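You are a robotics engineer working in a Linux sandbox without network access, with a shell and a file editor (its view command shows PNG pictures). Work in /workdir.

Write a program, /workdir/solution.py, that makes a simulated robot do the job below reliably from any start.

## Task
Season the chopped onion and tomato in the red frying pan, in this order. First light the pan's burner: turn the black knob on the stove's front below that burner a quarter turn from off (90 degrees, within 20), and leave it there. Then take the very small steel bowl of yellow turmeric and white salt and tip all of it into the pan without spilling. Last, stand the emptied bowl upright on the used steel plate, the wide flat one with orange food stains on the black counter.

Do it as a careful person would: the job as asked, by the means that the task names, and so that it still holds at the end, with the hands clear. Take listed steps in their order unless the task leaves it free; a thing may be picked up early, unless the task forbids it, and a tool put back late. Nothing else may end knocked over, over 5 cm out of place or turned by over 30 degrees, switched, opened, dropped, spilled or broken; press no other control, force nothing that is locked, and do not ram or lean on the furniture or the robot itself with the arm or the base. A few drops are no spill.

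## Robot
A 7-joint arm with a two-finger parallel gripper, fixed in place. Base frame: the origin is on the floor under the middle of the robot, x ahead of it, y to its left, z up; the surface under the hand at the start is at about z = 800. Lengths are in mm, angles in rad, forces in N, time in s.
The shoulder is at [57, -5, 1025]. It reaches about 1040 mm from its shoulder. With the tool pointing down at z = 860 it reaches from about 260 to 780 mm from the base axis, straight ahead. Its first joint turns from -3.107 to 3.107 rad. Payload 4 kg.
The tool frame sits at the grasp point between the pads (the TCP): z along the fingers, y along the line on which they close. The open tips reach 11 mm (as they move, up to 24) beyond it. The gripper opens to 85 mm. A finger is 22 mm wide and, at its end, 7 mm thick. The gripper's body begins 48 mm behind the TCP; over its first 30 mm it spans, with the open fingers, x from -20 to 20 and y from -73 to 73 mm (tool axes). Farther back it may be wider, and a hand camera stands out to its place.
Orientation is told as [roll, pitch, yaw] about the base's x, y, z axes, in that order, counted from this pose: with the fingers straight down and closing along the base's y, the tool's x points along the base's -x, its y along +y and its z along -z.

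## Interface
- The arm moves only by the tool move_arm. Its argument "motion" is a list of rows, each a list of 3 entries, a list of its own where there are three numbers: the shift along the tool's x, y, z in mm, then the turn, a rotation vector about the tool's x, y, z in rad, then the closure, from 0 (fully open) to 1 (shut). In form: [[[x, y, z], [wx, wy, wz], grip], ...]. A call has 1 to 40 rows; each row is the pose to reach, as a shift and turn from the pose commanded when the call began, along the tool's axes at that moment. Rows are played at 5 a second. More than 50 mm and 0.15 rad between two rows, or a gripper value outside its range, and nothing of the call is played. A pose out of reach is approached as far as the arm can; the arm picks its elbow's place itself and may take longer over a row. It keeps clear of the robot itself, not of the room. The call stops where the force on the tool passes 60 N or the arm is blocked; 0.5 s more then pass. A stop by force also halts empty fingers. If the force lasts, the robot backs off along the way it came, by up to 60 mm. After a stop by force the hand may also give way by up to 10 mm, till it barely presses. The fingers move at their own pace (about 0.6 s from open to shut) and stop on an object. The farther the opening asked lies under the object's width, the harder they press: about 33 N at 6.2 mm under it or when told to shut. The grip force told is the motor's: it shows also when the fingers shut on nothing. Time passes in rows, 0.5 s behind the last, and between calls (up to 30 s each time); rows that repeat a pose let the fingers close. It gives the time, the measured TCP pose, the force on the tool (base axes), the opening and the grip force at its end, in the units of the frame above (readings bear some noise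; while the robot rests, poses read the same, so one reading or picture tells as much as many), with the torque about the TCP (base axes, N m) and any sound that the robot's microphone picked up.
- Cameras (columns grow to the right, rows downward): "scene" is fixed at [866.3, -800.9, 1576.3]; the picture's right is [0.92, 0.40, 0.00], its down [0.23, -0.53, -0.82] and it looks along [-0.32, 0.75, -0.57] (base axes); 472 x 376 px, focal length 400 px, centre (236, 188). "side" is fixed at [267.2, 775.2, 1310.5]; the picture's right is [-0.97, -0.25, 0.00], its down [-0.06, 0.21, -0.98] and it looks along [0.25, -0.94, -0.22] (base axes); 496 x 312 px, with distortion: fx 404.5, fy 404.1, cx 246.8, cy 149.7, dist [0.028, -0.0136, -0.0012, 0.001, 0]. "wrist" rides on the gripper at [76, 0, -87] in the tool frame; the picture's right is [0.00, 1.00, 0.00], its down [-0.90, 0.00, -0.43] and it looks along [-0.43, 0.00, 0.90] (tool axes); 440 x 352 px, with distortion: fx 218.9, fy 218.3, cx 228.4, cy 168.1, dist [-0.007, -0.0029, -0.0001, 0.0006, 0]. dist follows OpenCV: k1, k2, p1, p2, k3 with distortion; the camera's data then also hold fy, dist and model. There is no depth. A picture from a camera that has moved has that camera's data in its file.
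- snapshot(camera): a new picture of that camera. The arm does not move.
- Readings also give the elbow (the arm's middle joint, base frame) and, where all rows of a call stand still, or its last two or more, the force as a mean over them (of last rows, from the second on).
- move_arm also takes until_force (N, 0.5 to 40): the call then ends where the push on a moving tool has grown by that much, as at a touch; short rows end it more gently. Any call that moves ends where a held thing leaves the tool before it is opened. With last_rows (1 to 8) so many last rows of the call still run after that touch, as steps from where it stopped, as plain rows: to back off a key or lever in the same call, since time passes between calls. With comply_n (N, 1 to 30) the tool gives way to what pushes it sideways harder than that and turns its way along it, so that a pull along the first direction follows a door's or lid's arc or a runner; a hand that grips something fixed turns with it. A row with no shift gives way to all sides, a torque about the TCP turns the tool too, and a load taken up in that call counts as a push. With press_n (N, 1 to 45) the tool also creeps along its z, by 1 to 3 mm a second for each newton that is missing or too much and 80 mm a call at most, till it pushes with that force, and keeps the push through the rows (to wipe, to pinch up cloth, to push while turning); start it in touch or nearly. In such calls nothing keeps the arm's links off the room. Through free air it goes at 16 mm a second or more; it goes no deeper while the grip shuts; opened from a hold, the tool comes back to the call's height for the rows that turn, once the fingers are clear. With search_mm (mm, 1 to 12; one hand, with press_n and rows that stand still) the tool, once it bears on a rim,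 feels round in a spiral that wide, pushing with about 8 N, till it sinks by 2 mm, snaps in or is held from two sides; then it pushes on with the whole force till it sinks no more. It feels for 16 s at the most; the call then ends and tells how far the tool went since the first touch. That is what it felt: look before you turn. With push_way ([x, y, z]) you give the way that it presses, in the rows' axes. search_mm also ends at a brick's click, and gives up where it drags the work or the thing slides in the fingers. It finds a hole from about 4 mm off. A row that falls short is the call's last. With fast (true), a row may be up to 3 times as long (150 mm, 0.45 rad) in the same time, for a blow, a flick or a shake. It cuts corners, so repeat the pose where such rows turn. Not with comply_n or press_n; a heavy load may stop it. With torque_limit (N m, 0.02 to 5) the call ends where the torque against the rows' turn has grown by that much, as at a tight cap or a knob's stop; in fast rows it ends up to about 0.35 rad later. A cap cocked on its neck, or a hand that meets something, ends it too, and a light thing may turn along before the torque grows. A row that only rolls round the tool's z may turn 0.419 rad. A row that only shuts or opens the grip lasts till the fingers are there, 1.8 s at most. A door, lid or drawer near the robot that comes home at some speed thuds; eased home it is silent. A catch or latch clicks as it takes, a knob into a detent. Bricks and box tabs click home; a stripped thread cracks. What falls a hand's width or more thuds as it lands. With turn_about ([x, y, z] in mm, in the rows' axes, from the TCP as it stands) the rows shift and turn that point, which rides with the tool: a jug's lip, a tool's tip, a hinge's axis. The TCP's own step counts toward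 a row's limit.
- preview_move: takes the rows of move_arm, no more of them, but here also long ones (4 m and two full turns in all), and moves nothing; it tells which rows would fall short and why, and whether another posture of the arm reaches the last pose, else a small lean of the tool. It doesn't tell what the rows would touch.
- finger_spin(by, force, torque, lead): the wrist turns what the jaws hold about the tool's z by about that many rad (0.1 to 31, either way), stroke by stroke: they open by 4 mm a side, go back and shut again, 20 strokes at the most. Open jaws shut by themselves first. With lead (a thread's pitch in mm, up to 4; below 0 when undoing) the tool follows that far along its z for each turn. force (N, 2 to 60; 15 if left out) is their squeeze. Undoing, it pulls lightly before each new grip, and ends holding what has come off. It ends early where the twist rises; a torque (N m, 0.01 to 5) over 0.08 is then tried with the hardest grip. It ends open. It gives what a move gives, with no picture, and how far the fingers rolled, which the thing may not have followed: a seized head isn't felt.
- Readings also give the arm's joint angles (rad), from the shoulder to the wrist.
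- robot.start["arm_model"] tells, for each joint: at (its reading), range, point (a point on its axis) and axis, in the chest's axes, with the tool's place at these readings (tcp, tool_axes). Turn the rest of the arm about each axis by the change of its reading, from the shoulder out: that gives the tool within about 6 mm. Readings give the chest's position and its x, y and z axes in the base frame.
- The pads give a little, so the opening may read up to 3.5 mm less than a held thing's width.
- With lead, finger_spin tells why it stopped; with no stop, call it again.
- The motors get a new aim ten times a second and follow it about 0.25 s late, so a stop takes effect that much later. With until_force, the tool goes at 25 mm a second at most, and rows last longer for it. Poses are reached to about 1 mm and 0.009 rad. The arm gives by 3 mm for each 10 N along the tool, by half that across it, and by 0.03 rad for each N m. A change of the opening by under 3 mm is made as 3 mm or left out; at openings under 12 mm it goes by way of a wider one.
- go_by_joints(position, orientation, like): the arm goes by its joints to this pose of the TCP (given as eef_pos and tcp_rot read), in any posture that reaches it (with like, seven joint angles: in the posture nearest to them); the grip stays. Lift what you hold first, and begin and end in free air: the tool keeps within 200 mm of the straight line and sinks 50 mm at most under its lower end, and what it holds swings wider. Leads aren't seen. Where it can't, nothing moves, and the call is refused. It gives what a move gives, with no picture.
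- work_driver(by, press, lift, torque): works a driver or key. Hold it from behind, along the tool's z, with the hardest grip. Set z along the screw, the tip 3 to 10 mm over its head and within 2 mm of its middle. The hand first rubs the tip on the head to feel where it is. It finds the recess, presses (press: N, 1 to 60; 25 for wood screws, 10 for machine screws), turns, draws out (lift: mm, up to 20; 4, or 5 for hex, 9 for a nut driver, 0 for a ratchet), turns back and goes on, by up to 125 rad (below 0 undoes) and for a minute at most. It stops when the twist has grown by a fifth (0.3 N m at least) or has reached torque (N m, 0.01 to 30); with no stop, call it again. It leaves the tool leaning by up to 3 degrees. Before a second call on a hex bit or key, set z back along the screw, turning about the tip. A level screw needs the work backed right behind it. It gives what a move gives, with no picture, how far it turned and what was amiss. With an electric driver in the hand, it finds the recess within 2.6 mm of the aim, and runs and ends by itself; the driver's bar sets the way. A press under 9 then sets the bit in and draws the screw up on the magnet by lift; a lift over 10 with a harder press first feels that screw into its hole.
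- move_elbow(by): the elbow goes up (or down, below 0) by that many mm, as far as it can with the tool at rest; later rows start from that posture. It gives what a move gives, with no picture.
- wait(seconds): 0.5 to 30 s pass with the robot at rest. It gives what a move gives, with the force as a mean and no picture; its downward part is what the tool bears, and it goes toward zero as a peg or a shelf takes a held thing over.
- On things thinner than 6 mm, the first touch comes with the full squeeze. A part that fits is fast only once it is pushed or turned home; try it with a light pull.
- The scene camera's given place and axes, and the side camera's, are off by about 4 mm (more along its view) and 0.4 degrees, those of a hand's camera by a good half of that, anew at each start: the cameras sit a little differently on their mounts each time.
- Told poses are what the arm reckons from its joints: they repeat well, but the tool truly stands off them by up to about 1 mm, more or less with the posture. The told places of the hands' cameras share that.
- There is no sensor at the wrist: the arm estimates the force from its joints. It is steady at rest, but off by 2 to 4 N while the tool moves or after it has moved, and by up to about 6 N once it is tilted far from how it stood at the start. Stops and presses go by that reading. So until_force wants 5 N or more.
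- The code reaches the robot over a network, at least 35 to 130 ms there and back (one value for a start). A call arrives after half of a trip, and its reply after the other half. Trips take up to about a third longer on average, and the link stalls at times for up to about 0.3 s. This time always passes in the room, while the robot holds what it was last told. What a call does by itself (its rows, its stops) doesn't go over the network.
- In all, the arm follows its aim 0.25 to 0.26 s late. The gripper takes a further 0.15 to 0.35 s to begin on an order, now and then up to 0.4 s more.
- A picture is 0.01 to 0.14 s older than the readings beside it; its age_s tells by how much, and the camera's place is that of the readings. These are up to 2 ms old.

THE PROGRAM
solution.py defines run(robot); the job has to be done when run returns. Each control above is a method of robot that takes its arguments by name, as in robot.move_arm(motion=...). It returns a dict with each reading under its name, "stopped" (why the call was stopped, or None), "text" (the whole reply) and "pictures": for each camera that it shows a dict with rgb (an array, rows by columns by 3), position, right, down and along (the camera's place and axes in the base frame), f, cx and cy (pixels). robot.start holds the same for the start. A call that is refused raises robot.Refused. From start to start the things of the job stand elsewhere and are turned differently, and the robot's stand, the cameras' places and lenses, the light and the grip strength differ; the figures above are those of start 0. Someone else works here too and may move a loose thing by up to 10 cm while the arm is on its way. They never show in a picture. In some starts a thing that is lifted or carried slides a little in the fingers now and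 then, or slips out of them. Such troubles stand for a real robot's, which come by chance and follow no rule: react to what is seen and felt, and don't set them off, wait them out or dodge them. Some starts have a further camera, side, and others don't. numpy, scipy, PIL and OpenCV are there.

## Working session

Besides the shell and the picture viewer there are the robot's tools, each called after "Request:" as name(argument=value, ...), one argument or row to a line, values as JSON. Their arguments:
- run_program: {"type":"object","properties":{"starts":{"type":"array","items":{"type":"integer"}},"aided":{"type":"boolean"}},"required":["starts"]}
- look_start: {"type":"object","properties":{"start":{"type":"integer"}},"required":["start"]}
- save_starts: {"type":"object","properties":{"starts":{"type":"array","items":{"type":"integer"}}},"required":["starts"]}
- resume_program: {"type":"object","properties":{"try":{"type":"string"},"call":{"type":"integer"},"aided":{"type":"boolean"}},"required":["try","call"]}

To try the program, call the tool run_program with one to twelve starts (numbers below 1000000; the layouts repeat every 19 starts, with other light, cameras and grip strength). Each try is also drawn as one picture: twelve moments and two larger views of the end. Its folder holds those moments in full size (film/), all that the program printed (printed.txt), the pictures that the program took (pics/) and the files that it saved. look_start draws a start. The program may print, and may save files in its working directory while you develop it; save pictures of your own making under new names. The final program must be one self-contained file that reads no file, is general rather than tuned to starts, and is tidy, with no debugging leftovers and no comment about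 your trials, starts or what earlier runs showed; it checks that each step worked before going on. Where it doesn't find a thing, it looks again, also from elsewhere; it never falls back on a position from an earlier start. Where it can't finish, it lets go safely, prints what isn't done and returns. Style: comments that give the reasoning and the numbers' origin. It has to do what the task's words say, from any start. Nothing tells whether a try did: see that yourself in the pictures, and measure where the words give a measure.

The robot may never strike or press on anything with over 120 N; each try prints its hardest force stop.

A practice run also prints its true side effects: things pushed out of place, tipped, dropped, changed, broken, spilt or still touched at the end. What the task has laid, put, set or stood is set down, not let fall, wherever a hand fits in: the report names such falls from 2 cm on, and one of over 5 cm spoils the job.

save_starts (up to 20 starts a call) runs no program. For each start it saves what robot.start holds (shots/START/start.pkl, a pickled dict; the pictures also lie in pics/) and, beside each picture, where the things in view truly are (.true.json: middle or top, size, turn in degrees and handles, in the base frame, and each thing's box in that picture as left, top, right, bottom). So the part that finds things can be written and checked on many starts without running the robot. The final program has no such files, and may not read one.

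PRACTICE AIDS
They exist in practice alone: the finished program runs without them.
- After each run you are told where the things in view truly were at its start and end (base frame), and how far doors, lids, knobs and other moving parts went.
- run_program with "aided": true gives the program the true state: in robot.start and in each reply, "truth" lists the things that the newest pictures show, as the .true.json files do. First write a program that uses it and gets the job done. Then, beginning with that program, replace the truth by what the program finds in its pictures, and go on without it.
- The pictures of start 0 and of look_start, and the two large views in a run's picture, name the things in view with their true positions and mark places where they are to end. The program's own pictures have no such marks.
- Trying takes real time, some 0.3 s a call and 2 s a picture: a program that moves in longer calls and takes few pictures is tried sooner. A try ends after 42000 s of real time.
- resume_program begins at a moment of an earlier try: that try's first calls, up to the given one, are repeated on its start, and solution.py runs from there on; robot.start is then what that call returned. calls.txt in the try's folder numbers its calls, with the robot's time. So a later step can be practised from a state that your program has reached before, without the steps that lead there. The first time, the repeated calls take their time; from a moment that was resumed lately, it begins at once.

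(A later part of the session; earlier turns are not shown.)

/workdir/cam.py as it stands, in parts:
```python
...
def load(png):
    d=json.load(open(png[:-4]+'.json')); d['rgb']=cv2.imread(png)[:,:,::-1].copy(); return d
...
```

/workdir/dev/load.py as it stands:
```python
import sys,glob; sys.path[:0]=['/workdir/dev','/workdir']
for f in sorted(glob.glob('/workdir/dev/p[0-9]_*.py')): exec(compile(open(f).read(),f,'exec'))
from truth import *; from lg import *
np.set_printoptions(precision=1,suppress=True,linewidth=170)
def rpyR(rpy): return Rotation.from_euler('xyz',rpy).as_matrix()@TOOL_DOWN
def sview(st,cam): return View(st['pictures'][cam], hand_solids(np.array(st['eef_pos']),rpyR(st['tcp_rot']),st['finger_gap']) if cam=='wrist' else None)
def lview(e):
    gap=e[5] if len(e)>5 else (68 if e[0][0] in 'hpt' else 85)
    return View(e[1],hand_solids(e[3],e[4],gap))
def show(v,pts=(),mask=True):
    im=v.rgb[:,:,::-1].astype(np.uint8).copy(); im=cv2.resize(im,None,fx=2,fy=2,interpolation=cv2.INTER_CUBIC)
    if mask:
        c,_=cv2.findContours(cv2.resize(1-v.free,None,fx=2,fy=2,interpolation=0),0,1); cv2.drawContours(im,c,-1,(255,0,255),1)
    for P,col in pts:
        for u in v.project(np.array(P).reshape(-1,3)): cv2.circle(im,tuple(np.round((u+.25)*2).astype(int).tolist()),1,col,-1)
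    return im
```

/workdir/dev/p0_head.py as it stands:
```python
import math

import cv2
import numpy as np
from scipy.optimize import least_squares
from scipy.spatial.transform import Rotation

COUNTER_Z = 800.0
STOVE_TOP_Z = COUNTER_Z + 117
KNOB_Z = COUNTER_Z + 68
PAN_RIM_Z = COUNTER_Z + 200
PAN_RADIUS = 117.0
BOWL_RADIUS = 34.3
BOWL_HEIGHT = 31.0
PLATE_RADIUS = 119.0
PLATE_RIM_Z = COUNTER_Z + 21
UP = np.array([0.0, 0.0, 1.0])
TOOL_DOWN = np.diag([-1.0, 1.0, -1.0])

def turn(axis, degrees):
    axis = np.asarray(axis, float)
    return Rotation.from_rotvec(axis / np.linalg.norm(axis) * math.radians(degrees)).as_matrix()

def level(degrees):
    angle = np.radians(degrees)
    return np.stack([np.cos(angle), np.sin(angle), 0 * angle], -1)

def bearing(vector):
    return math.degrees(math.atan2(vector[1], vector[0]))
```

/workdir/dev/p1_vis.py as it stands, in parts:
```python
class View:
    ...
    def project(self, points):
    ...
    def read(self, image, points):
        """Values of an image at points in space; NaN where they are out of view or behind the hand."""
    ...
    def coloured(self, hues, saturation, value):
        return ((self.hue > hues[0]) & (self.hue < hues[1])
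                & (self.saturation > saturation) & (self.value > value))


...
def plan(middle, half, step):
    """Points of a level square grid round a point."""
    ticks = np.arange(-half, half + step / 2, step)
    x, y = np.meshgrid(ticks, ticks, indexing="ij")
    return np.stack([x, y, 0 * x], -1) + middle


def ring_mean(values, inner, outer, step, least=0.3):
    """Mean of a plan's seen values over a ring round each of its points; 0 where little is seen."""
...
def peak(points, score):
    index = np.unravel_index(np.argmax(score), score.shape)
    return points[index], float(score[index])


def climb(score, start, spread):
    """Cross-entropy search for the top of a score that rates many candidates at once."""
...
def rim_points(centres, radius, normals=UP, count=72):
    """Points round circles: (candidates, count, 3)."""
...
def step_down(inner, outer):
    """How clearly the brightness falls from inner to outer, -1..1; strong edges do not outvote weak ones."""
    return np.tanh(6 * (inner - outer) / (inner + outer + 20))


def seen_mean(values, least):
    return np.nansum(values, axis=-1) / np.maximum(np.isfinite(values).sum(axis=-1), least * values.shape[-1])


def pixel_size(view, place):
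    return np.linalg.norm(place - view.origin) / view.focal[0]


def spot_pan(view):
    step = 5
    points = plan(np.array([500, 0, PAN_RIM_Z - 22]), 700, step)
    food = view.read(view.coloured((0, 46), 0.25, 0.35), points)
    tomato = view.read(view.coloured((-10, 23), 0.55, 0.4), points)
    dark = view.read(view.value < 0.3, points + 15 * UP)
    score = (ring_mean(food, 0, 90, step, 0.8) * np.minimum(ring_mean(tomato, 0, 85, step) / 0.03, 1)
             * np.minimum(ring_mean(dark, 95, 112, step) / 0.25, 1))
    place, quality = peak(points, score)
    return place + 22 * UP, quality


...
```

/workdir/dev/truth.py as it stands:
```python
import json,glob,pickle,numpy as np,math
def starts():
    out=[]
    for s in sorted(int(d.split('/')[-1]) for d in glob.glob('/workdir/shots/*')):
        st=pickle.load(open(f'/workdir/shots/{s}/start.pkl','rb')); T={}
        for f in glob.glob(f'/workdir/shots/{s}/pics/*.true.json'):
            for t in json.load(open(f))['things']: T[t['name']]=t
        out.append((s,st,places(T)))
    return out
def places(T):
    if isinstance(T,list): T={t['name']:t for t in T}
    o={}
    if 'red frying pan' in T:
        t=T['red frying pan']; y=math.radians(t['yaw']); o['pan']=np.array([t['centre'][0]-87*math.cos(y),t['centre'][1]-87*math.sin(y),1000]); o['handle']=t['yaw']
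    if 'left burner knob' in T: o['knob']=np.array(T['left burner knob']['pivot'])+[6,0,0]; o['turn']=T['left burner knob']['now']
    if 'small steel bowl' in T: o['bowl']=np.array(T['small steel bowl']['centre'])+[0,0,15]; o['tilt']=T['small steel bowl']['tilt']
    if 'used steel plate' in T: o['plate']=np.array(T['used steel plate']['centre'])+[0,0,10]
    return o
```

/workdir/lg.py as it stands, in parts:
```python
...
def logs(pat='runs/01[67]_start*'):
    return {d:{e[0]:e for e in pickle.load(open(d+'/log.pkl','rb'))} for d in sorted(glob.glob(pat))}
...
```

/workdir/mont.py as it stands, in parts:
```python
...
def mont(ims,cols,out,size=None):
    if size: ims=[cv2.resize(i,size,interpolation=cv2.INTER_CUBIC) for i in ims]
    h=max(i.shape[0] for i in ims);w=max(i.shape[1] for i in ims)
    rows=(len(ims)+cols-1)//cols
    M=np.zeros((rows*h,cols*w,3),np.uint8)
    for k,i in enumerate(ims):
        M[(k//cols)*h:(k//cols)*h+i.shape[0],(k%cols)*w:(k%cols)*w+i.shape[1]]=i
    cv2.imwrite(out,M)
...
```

View /workdir/v/a.png

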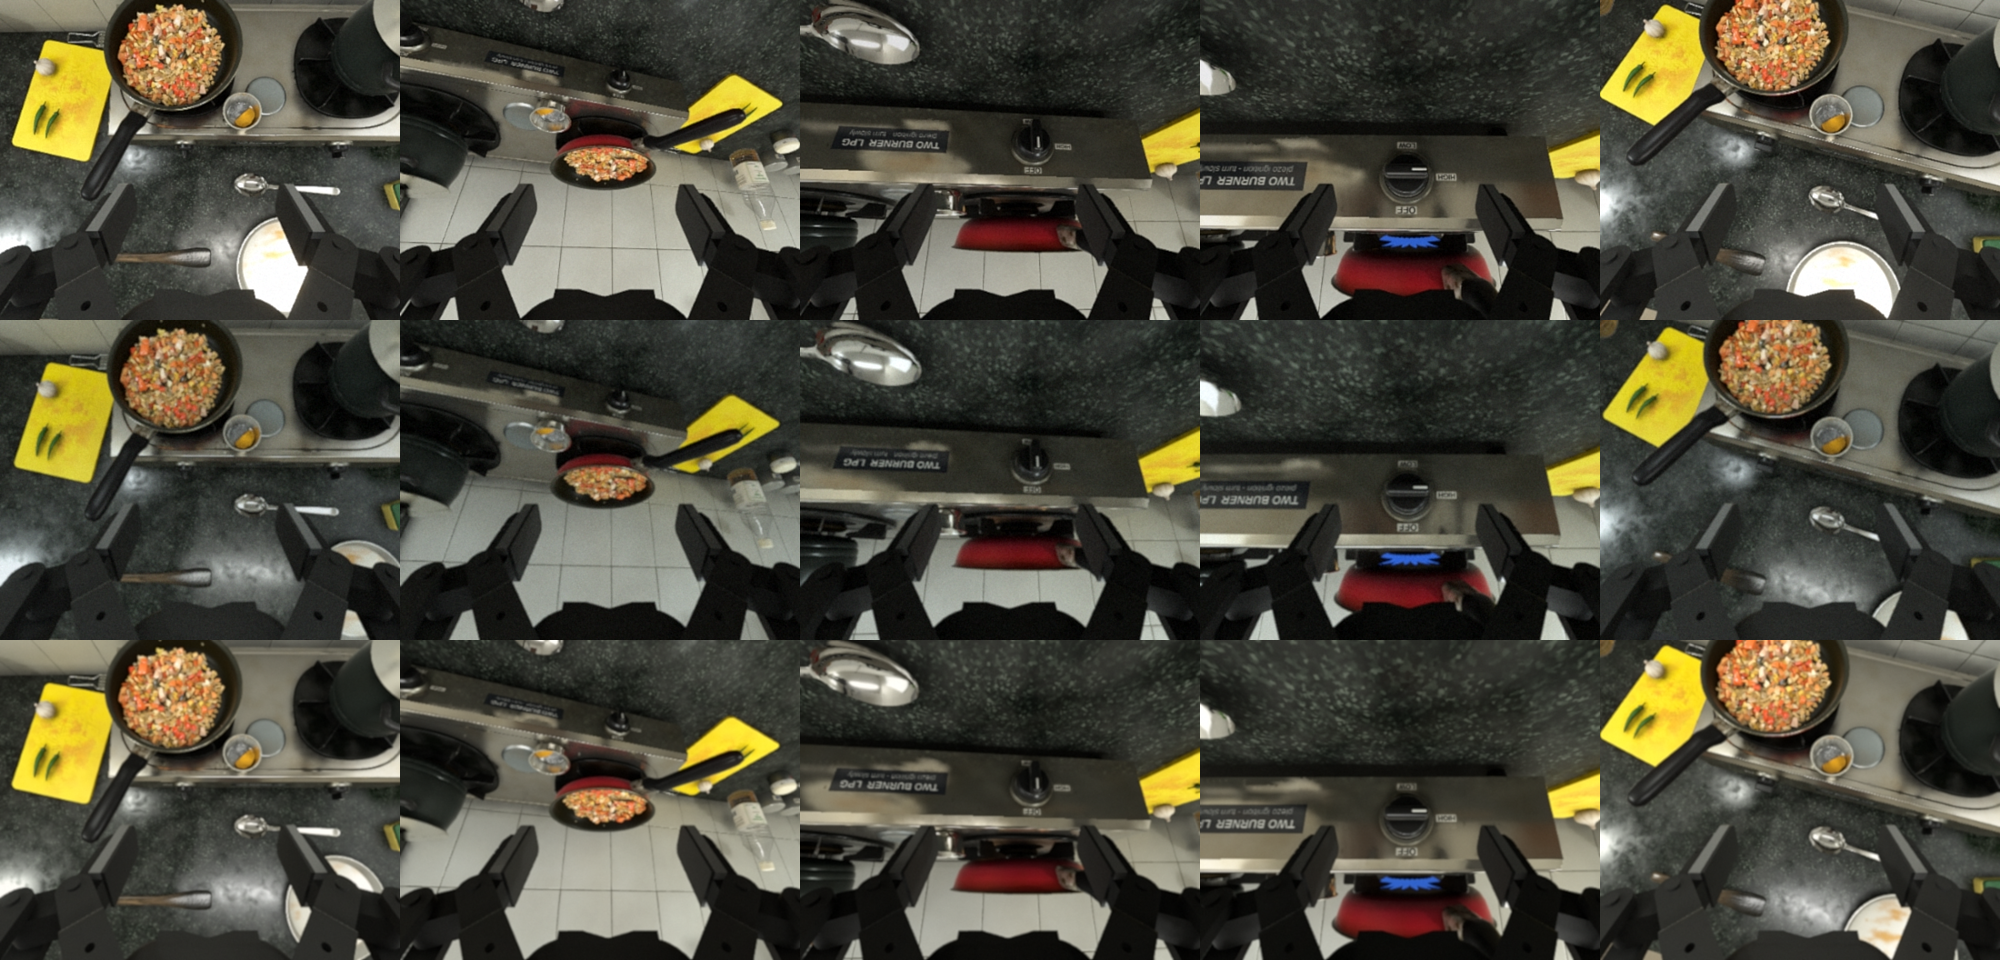

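```bash
cd /workdir; python3 - <<'E'
s=open('dev/p0_head.py').read()
s=s.replace("PAN_RIM_Z = COUNTER_Z + 200","PAN_RIM_Z = COUNTER_Z + 191").replace("PAN_RADIUS = 117.0","PAN_RADIUS = 119.0").replace("PLATE_RADIUS = 119.0","PLATE_RADIUS = 121.0").replace("COUNTER_Z + 21\n","COUNTER_Z + 20\n")
open('dev/p0_head.py','w').write(s)
s=open('dev/p1_vis.py').read()
a=s.index('def spot_pan')
s=s[:a]+'''def fit_level_rim(score, guess, reach):
    """The best place of a level rim at the guess's height: on a grid first, then finely."""
    points = plan(guess, reach, 2).reshape(-1, 3)
    start, _ = peak(points, score(points))
    return climb(score, start, (2, 2, 1e-3))


def find_pan(view):
    step = 5
    points = plan(np.array([500, 0, PAN_RIM_Z - 16]), 700, step)
    food = view.read(view.coloured((0, 46), 0.25, 0.35), points)
    tomato = view.read(view.coloured((-10, 23), 0.55, 0.4), points)
    dark = view.value < 0.33
    guess, likeness = peak(points + 16 * UP, ring_mean(food, 0, 90, step, 0.8)
                           * np.minimum(ring_mean(tomato, 0, 85, step) / 0.03, 1)
                           * np.minimum(ring_mean(view.read(dark, points + 10 * UP), 95, 112, step) / 0.25, 1))
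    width = 1.2 * pixel_size(view, guess)

    def score(centres):
        inner, outer = (view.read(view.grey, rim_points(centres, PAN_RADIUS + side * width)) for side in (-1, 1))
        return seen_mean(step_down(outer, inner) * view.read(dark, rim_points(centres, PAN_RADIUS - 8)), 0.7)

    place, quality = fit_level_rim(score, guess, 40)
    return place, likeness, quality


def find_plate(view):
    step = 4
    points = plan(np.array([400, 0, PLATE_RIM_Z]), 800, step)
    grey = view.read(view.grey, points)
    stain = view.read(view.coloured((20, 50), 0.2, 0.4) & (view.saturation < 0.7), points - 15 * UP)
    plain = view.read(view.saturation < 0.22, points)
    inside, outside = ring_mean(grey, 0, PLATE_RADIUS - 4, step), ring_mean(grey, PLATE_RADIUS + 4, PLATE_RADIUS + 30, step, 0.1)
    guess, likeness = peak(points, (inside - outside) / (inside + outside + 20) * ring_mean(plain, 0, PLATE_RADIUS, step)
             * np.minimum(ring_mean(stain, 0, 85, step) / 0.05, 1))
    width = 1.5 * pixel_size(view, guess)

    def score(centres):
        inner, outer = (view.read(view.grey, rim_points(centres, PLATE_RADIUS + side * width)) for side in (-1, 1))
        return seen_mean(step_down(inner, outer), 0.5)

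    place, quality = fit_level_rim(score, guess, 24)
    return place, likeness, quality


def find_heading(view, pan):
    """The direction into the stove's front: square to the long straight edges round the pan."""
    step = 2
    points = plan(pan * (1, 1, 0) + STOVE_TOP_Z * UP, 330, step)
    slope = np.nan_to_num(np.stack(np.gradient(np.log(view.read(view.grey, points) + 20)), -1)).reshape(-1, 2)
    offsets = (points - pan)[..., :2].reshape(-1, 2)

    def sharpness(heading):
        way = level(heading)[:2]
        return np.square(np.bincount(np.round(offsets @ way / step + 300).astype(int), slope @ way)).sum()

    return max(bearing(pan) + np.arange(-40, 40, 0.25), key=sharpness)


def find_handle(views, pan):
    """The direction of the pan's handle: a black bar about 26 wide, level with the rim."""
    headings = np.arange(0.0, 360.0, 1.0)
    spine = pan + 10 * UP + level(headings)[:, None] * np.arange(160, 280, 5.0)[:, None]
    across = level(headings + 90)[:, None]
    score = 0
    for view in views:
        bar = sum(view.read(view.grey, spine + side * across) for side in (-7, 0, 7)) / 3
        flanks = np.minimum(*(view.read(view.grey, spine + side * across) for side in (-24, 24)))
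        score = score + seen_mean(step_down(flanks, bar), 0.7)
    return headings,score/len(views)
'''
open('dev/p1_vis.py','w').write(s)
E
cat > dev/t8.py <<'E'
from load import *
import time
E=[]
for s,st,P in starts():
    o=[]
    for f,k in ((find_pan,'pan'),(find_plate,'plate')):
      for cam in st['pictures']:
        p,l,q=f(sview(st,cam)); o+=[np.linalg.norm((p-P[k])[:2]),l,q]
    E.append(o)
E=np.array(E).reshape(len(E),6,3); np.set_printoptions(precision=2)
for i,n in enumerate(['pan sc','pan wr','pan si','pl sc','pl wr','pl si']):
    g=E[:,i,0]<30; print(n,g.sum(),'err max',E[g,i,0].max().round(),'good min',E[g,i,1:].min(0),'bad',E[~g,i].tolist().__repr__() if 0 else E[~g,i].round(2).tolist())
L=logs()
for l in L.values():
    P=places(l['s1'][2]); o=''
    for t in ('s1','s2','b1','h1','h2','t0'):
        p,a,b=find_pan(lview(l[t])); o+=f'{np.linalg.norm((p-P["pan"])[:2]):.0f} {a:.2f} {b:.2f} | '
    v=lview(l['s1']); h,sc=find_handle([v],P['pan']-9*UP); b=h[sc.argmax()]
    print(o,'head',round(find_heading(v,P['pan']),2),round(find_heading(lview(l['s2']),P['pan']),2),'handle',b,sc.max().round(2),sc[abs(h-b)>15].max().round(2))
for d in sorted(glob.glob('runs/022*')):
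    l=pickle.load(open(d+'/log.pkl','rb')); P=places(l[1][2]); vs=[lview(e) for e in l[:2]]
    h,sc=find_handle(vs,P['pan']-9*UP); b=h[sc.argmax()]; print('head',[round(find_heading(v,P['pan']),2) for v in vs],'handle',b,sc.max().round(2),sc[abs(h-b)>15].max().round(2),find_pan(vs[1])[0]-P['pan'])
E
python3 dev/t8.py
```

```text
pan sc 38 err max 25.0 good min [0.93 0.47] bad []
pan wr 12 err max 18.0 good min [0.95 0.33] bad [[88.69, 0.13, 0.18], [77.43, 0.89, 0.43], [57.63, 0.96, 0.43], [54.63, 0.82, 0.18], [73.73, 0.15, 0.22], [58.82, 0.98, 0.31], [40.34, 0.97, 0.32], [69.56, 0.99, 0.45], [49.04, 1.0, 0.4], [48.8, 0.59, 0.33], [80.72, 0.44, 0.29], [71.46, 0.44, 0.34], [71.76, 0.95, 0.34], [62.34, 0.97, 0.25], [51.5, 0.97, 0.24], [60.91, 0.97, 0.39], [60.11, 0.95, 0.38], [74.01, 0.67, 0.18], [52.44, 0.97, 0.39], [84.24, 0.6, 0.24], [80.15, 0.58, 0.27], [592.08, 0.02, 0.1], [96.6, 0.53, 0.29], [78.29, 0.4, 0.29], [65.56, 0.66, 0.19], [48.48, 0.99, 0.38]]
pan si 31 err max 27.0 good min [0.62 0.41] bad [[31.18, 0.93, 0.58], [32.19, 0.86, 0.55], [48.09, 0.89, 0.44], [32.15, 0.89, 0.6], [50.91, 0.84, 0.57], [35.01, 0.93, 0.55], [30.24, 0.95, 0.55]]
pl sc 37 err max 15.0 good min [0.28 0.74] bad [[419.48, 0.34, 0.36]]
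pl wr 36 err max 9.0 good min [0.31 0.87] bad [[1115.18, 0.34, 0.38], [1024.63, 0.37, 0.33]]
pl si 38 err max 14.0 good min [0.31 0.7 ] bad []
3 0.98 0.68 | 4 0.98 0.64 | 2 0.95 0.53 | 9 0.95 0.28 | 6 0.97 0.52 | 8 0.96 0.50 |  head 0.14 0.39 handle 155.0 0.75 0.53
3 0.96 0.68 | 2 0.96 0.58 | 1 0.94 0.57 | 32 0.88 0.26 | 7 0.92 0.52 | 8 0.93 0.43 |  head 0.18 -0.07 handle 156.0 0.78 0.49
2 0.99 0.75 | 2 0.99 0.78 | 2 0.97 0.54 | 36 0.94 0.27 | 2 0.98 0.63 | 5 0.97 0.54 |  head 0.18 0.18 handle 156.0 0.71 0.54
4 0.97 0.81 | 3 0.96 0.85 | 4 0.94 0.61 | 2 0.91 0.37 | 3 0.95 0.73 | 3 0.95 0.65 |  head -0.0 -0.0 handle 156.0 0.89 0.58
5 0.98 0.73 | 3 0.98 0.78 | 2 0.96 0.48 | 30 0.95 0.23 | 9 0.97 0.47 | 12 0.97 0.53 |  head 0.1 0.1 handle 155.0 0.68 0.58
3 0.94 0.76 | 2 0.95 0.84 | 2 0.93 0.58 | 1 0.87 0.29 | 1 0.93 0.63 | 3 0.94 0.61 |  head 0.14 0.39 handle 156.0 0.71 0.54
6 0.97 0.76 | 5 0.97 0.85 | 3 0.93 0.60 | 32 0.93 0.25 | 4 0.96 0.56 | 7 0.96 0.52 |  head -0.36 0.14 handle 156.0 0.85 0.53
3 0.97 0.79 | 3 0.97 0.79 | 3 0.95 0.58 | 2 0.88 0.31 | 2 0.95 0.70 | 8 0.95 0.52 |  head 0.18 -0.07 handle 156.0 0.61 0.46
2 0.97 0.73 | 2 0.97 0.70 | 2 0.96 0.64 | 36 0.91 0.25 | 7 0.95 0.57 | 8 0.95 0.49 |  head -0.32 -0.07 handle 157.0 0.62 0.53
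5 0.96 0.83 | 5 0.96 0.87 | 3 0.93 0.58 | 4 0.92 0.34 | 4 0.93 0.70 | 7 0.95 0.64 |  head -0.07 -0.07 handle 156.0 0.74 0.54
2 0.97 0.67 | 1 0.96 0.57 | 3 0.95 0.60 | 34 0.92 0.27 | 2 0.95 0.53 | 4 0.95 0.51 |  head -0.0 -0.0 handle 156.0 0.68 0.46
1 0.99 0.74 | 1 0.99 0.77 | 1 0.97 0.51 | 1 0.96 0.33 | 1 0.96 0.66 | 6 0.98 0.44 |  head 0.09 0.09 handle 155.0 0.72 0.48
head [np.float64(-0.0), np.float64(-0.0)] handle 156.0 0.57 0.31 [ 2.03  0.04 -9.  ]
head [np.float64(0.1), np.float64(0.1)] handle 157.0 0.51 0.29 [-3.36 -1.89 -9.  ]
head [np.float64(-0.0), np.float64(-0.25)] handle 158.0 0.59 0.26 [-14.7   -5.36  -9.  ]
head [np.float64(0.09), np.float64(0.09)] handle 157.0 0.7 0.25 [ 3.26 -0.54 -9.  ]
```

```bash
cd /workdir; cat > dev/p3_bowl.py <<'E'
def turmeric(view):
    return view.coloured((33, 47), 0.66, 0.25)


def bowl_score(view, centres, normals=UP):
    """The bowl's rim is a bright band 2.5 wide with something darker on either side."""
    width = max(2.2, 1.8 * pixel_size(view, centres[0]))
    inner, rim, outer = (view.read(view.grey, rim_points(centres, BOWL_RADIUS - 1.3 + side * width, normals))
                         for side in (-1, 0, 1))
    return seen_mean(step_down(rim, inner) + step_down(rim, outer), 0.7) / 2


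def find_bowl(view, near, reach, full):
    found = []
    for support in (STOVE_TOP_Z, COUNTER_Z):
        points = plan(near * (1, 1, 0) + (support + BOWL_HEIGHT) * UP, reach, 2)
        if full:
            points = points[ring_mean(view.read(turmeric(view), points - 15 * UP), 0, 30, 2) > 0.12]
        points = points.reshape(-1, 3)
        if len(points):
            start, _ = peak(points, bowl_score(view, points))
            found.append(climb(lambda centres: bowl_score(view, centres), start, (1, 1, 1e-3)))
    return found


def held_bowl(view, centre, normal):
    def normals(trials):
        tipped = Rotation.from_rotvec(trials[:, 3:] @ view.axes[:2]).apply(normal)
        return tipped
    fit, quality = climb(lambda trials: bowl_score(view, trials[:, :3], normals(trials)), np.r_[centre, 0, 0], (3, 3, 3, 0.1, 0.1))
    return fit[:3], normals(fit[None])[0], quality
E
cat > dev/t9.py <<'E'
from load import *
import time
L=logs(); t0=time.time()
for l in L.values():
    o=''
    for t in ('s1','b1','b2','b3','b4'):
        P=places(l[t][2]); v=lview(l[t]); f=find_bowl(v,P['bowl']+[30,40,0],150,True)
        x,q=climb(lambda c:bowl_score(v,c),f[0][0],(1,1,3))
        o+=f"{(f[0][0]-P['bowl'])[:2]} {f[0][1]:.2f}/{f[1][1] if len(f)>1 else 0:.2f} z{x[2]-948:+.0f} {q:.2f}| "
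    for t in ('e1','e2'):
        P=places(l[t][2]); v=lview(l[t]); pts=plan(P['plate']+[0,0,14],100,2).reshape(-1,3); sc=bowl_score(v,pts); p,q=peak(pts,sc)
        o+=f"{(p-P['bowl'])} {q:.2f} {sc[np.linalg.norm(pts-p,axis=1)>10].max():.2f}|"
    print(o)
print(time.time()-t0)
for l in L.values():
    o=''
    for t in ('h0','h1','h2','h3','p2','t0','t1','t3'):
        e=l[t]; P=places(e[2]); c,n,q=held_bowl(lview(e),e[3]+e[4][:,2]*4+2*UP,UP)
        o+=f"{np.linalg.norm(c-15*n-P['bowl']+15*UP):.0f} {math.degrees(math.acos(n[2])):2.0f}/{P['tilt']:2d} {q:.2f} | "
    print(o)
E
python3 dev/t9.py
```

```text
[-2.2 -1.3] 0.32/0.19 z+24 0.56| [-1.9 -2.7] 0.30/0.17 z+16 0.54| [-3.2 -3.1] 0.36/0.14 z+13 0.71| [-3.5 -3. ] 0.38/0.12 z+5 0.43| [-3.1  0.8] 0.31/0.12 z+3 0.34| [-3. -2.  1.] 0.14 0.12|[ 1. -4.  1.] 0.15 0.09|
[-3.6  2. ] 0.48/0.18 z+13 0.66| [-1.6 -0.3] 0.42/0.19 z+7 0.64| [-1.4 -0.7] 0.63/0.17 z+4 0.78| [-1.1 -0.7] 0.64/0.15 z+2 0.69| [ 0.3 -0. ] 0.76/0.14 z+0 0.76| [-3. -1.  1.] 0.28 0.13|[-3. -1.  1.] 0.23 0.11|
[-4.6  1.4] 0.37/0.17 z+19 0.52| [-3.8 -1.5] 0.31/0.15 z+11 0.52| [-4.5 -1.2] 0.42/0.14 z+8 0.71| [-4.4 -1.4] 0.43/0.12 z+6 0.65| [-0.9 -3.1] 0.42/0.12 z+4 0.71| [-2. -4.  1.] 0.20 0.10|[ 0. -4.  1.] 0.17 0.10|
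[-3.4  4. ] 0.36/0.21 z+19 0.67| [-3.4  1.1] 0.32/0.17 z+12 0.62| [-4.5  2.4] 0.39/0.16 z+9 0.77| [-4.6  2.1] 0.44/0.13 z+7 0.73| [-0.6 -0.3] 0.44/0.14 z+5 0.79| [-4.  0.  1.] 0.15 0.14|[-2.  0.  1.] 0.25 0.10|
[-1.5  1.4] 0.37/0.20 z+20 0.64| [-1.8 -0.4] 0.36/0.17 z+14 0.63| [-2.4  1.6] 0.39/0.15 z+11 0.76| [-2.7 -0.8] 0.45/0.13 z+9 0.70| [-2.4  2.1] 0.37/0.13 z+1 0.38| [-4. -2.  1.] 0.15 0.11|[ 0. -2.  1.] 0.17 0.10|
[-2.   2.3] 0.40/0.18 z+18 0.63| [-1.8 -0.6] 0.41/0.18 z+12 0.58| [-2.5 -0.7] 0.46/0.15 z+10 0.72| [-3.1 -1. ] 0.44/0.13 z+8 0.68| [-2.3 -1.2] 0.41/0.11 z+6 0.77| [-4. -1.  1.] 0.17 0.16|[ 0. -3.  1.] 0.24 0.10|
[-0.9  4.3] 0.38/0.19 z+21 0.70| [-2.6  1.5] 0.33/0.19 z+12 0.68| [-3.3  1.4] 0.35/0.17 z+10 0.78| [-3.1  3.1] 0.42/0.13 z+1 0.44| [1.4 0.3] 0.41/0.18 z+6 0.81| [-46.  68.   1.] 0.14 0.13|[0. 0. 1.] 0.23 0.11|
[-5.3 -1.2] 0.39/0.18 z+19 0.62| [-3.9 -3.8] 0.36/0.19 z+11 0.58| [-4.2 -2.6] 0.42/0.14 z+9 0.73| [-3.9 -2.3] 0.46/0.13 z+7 0.68| [ 0.1 -3.8] 0.42/0.13 z+5 0.71| [-3. -5.  1.] 0.16 0.15|[-1. -5.  1.] 0.19 0.11|
[-3.7 -0.2] 0.45/0.23 z+15 0.76| [-3.4 -0.5] 0.34/0.19 z+9 0.68| [-2.  -2.9] 0.43/0.19 z+6 0.79| [-2.5 -1.5] 0.46/0.13 z+5 0.73| [-1.4 -0.8] 0.66/0.16 z+2 0.79| [-3.  0.  1.] 0.21 0.13|[-1. -2.  1.] 0.24 0.11|
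[1.5 1.9] 0.39/0.22 z+19 0.74| [0.6 2.1] 0.35/0.22 z+11 0.71| [0.6 1.9] 0.49/0.18 z+9 0.80| [0.5 1.8] 0.47/0.13 z+1 0.48| [0.7 2.6] 0.50/0.14 z+6 0.80| [0. 1. 1.] 0.22 0.12|[4. 1. 1.] 0.24 0.12|
[-2.7 -0.2] 0.42/0.16 z+13 0.52| [-0.8 -1.7] 0.40/0.14 z+6 0.53| [-0.7 -1.8] 0.51/0.15 z+4 0.70| [-0.4 -1.9] 0.51/0.12 z+3 0.65| [ 0.6 -1.3] 0.72/0.15 z+1 0.74| [-2. -2.  1.] 0.19 0.11|[ 0. -2.  1.] 0.21 0.10|
[-3.7  0.4] 0.34/0.15 z+19 0.50| [-3.1 -1.3] 0.28/0.16 z+12 0.51| [-3.5 -0.2] 0.39/0.14 z+9 0.70| [-3.7 -1.2] 0.42/0.10 z+8 0.65| [ 0.4 -3.6] 0.37/0.11 z+6 0.69| [-9.  7.  1.] 0.13 0.12|[-1. -3.  1.] 0.15 0.09|
26.897754192352295
5  3/ 1 0.41 | 9  3/ 1 0.72 | 9  4/ 1 0.66 | 8 10/ 1 0.62 | 5  9/ 4 0.68 | 5  7/ 8 0.76 | 5  5/ 7 0.38 | 4  9/ 7 0.49 | 
1  2/ 1 0.77 | 2  3/ 1 0.92 | 1  6/ 2 0.75 | 2  2/ 2 0.80 | 7 13/ 3 0.70 | 4  7/ 3 0.72 | 5 20/ 3 0.50 | 5 11/ 3 0.51 | 
4  2/ 2 0.70 | 4  3/ 3 0.87 | 4  6/ 6 0.80 | 3  6/ 6 0.76 | 6  9/ 8 0.76 | 3  4/ 8 0.81 | 5 18/ 8 0.43 | 1 17/11 0.48 | 
6  2/ 1 0.76 | 6  2/ 1 0.92 | 8  4/ 1 0.82 | 5  5/ 3 0.77 | 4  4/11 0.70 | 2 13/11 0.78 | 3 12/11 0.51 | 6  9/17 0.47 | 
6  3/ 1 0.75 | 7  0/ 1 0.91 | 7  2/ 1 0.82 | 6  6/ 1 0.80 | 8  3/ 1 0.73 | 9 10/ 1 0.75 | 7 12/ 1 0.59 | 3 13/ 2 0.52 | 
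7  1/ 0 0.76 | 7  2/ 1 0.92 | 6  2/ 0 0.85 | 7  1/ 1 0.82 | 6  1/ 1 0.77 | 4  2/ 1 0.77 | 4  9/ 1 0.59 | 7  3/ 1 0.63 | 
6  3/ 1 0.77 | 8  3/ 1 0.93 | 6  3/ 1 0.85 | 5  3/ 1 0.83 | 6 21/ 1 0.78 | 4  6/ 4 0.81 | 4 11/ 3 0.53 | 4  9/ 4 0.59 | 
7  2/ 1 0.63 | 5  7/ 1 0.79 | 4  7/ 1 0.73 | 4  7/ 0 0.69 | 6  8/ 1 0.63 | 2  7/ 1 0.73 | 6 15/ 1 0.57 | 8  4/ 2 0.58 | 
2  1/ 1 0.75 | 3  1/ 1 0.92 | 2  1/ 1 0.86 | 3  1/ 1 0.83 | 3  1/ 1 0.75 | 2  7/ 2 0.79 | 3  8/ 1 0.46 | 6 11/ 1 0.57 | 
6  2/ 1 0.76 | 6  4/ 1 0.94 | 6  5/ 1 0.87 | 6  3/ 6 0.83 | 5  8/ 9 0.81 | 5  4/11 0.82 | 5  9/15 0.65 | 5  7/15 0.63 | 
1  5/ 1 0.70 | 1  3/ 1 0.86 | 2  1/ 1 0.78 | 2  1/ 1 0.76 | 2  5/ 1 0.66 | 3  3/ 1 0.71 | 7 28/ 1 0.47 | 7 12/ 1 0.53 | 
6  1/ 1 0.60 | 6  2/ 1 0.78 | 6  2/ 1 0.68 | 5  8/ 4 0.56 | 2  6/ 7 0.74 | 1 10/ 7 0.70 | 8 19/ 8 0.51 | 2 20/ 8 0.53 | 
```

```bash
cd /workdir; cat > dev/t10.py <<'E'
from load import *
L=logs(); ring=level(np.arange(72)*5.); prof=[]; ims=[]
for l in L.values():
    P=places(l['b3'][2]); vs=[lview(l[t]) for t in ('s1','b1','b2','b3','b4')]
    def score(X):
        tot=0
        for v in vs:
            w=max(2.2,1.8*pixel_size(v,P['bowl']))
            a,b,c=(v.read(v.grey,X[:,None,:3]+ring*(X[:,3,None,None]+s*w)) for s in (-1,0,1)); tot=tot+seen_mean(step_down(b,a)+step_down(b,c),.7)/2
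        return tot/len(vs)
    x,q=climb(score,np.r_[P['bowl'],34],(2,2,2,1)); print(x[:3]-P['bowl'],x[3].round(1),round(q,2),end=' | ')
    P=places(l['e2'][2]); vs=[lview(l[t]) for t in ('e1','e2')]
    def score(X):
        tot=0
        for v in vs:
            w=max(2.2,1.8*pixel_size(v,P['bowl']))
            a,c=(v.read(v.grey,X[:,None,:3]+ring*(X[:,3,None,None]+s*w/2)) for s in (-1,1)); tot=tot+seen_mean(step_down(a,c),.7)
        return tot/len(vs)
    x,q=climb(score,np.r_[P['bowl']-28*UP,22],(2,2,2,1)); print(x[:3]-P['bowl'],x[3].round(1),round(q,2))
    for t in ('e1','e2','t3'):
        v=lview(l[t]); u=v.project(places(l[t][2])['bowl']).astype(int); h=int(48/pixel_size(v,places(l[t][2])['bowl'])); ims.append(bgr(l[t])[u[1]-h:u[1]+h,u[0]-h:u[0]+h])
mont(ims[:18],6,'v/a.png',(300,300))
E
python3 dev/t10.py
```

```text
[-0.9 -2.2  3. ] 35.1 0.59 | [ -1.1  -1.3 -22.3] 25.7 0.67
[ 0.3  0.3 -4.6] 34.7 0.61 | [ -2.8   0.6 -20.2] 24.4 0.73
[-1.1 -0.7 -3.3] 35.2 0.6 | [ -2.2  -1.  -24.5] 25.2 0.64
[-1.   2.2 -2.2] 35.2 0.69 | [ -3.    2.7 -22.6] 25.2 0.72
[0.  0.6 1.1] 34.9 0.67 | [ -1.7   2.6 -26.1] 25.6 0.64
[ 0.5  0.6 -1.7] 35.2 0.64 | [ -1.7   0.5 -24.1] 25.3 0.68
[-0.1  2.6 -0.2] 34.9 0.67 | [ -0.7   3.1 -24.2] 25.4 0.73
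[-1.6 -2.7 -0.5] 34.8 0.59 | [ -1.1  -1.7 -27.7] 25.8 0.66
[-1.5 -0.9 -2.3] 34.6 0.71 | [ -2.8   0.2 -21.4] 24.7 0.74
[2.4 1.  2.1] 34.4 0.74 | [  1.2   3.8 -24.4] 25.1 0.74
[ 0.7 -1.2 -2.8] 34.4 0.58 | [ -0.5  -0.3 -23.1] 25.0 0.7
[-0.9 -1.1 -0.5] 34.9 0.59 | [ -2.5  -1.1 -22.3] 25.3 0.6
```

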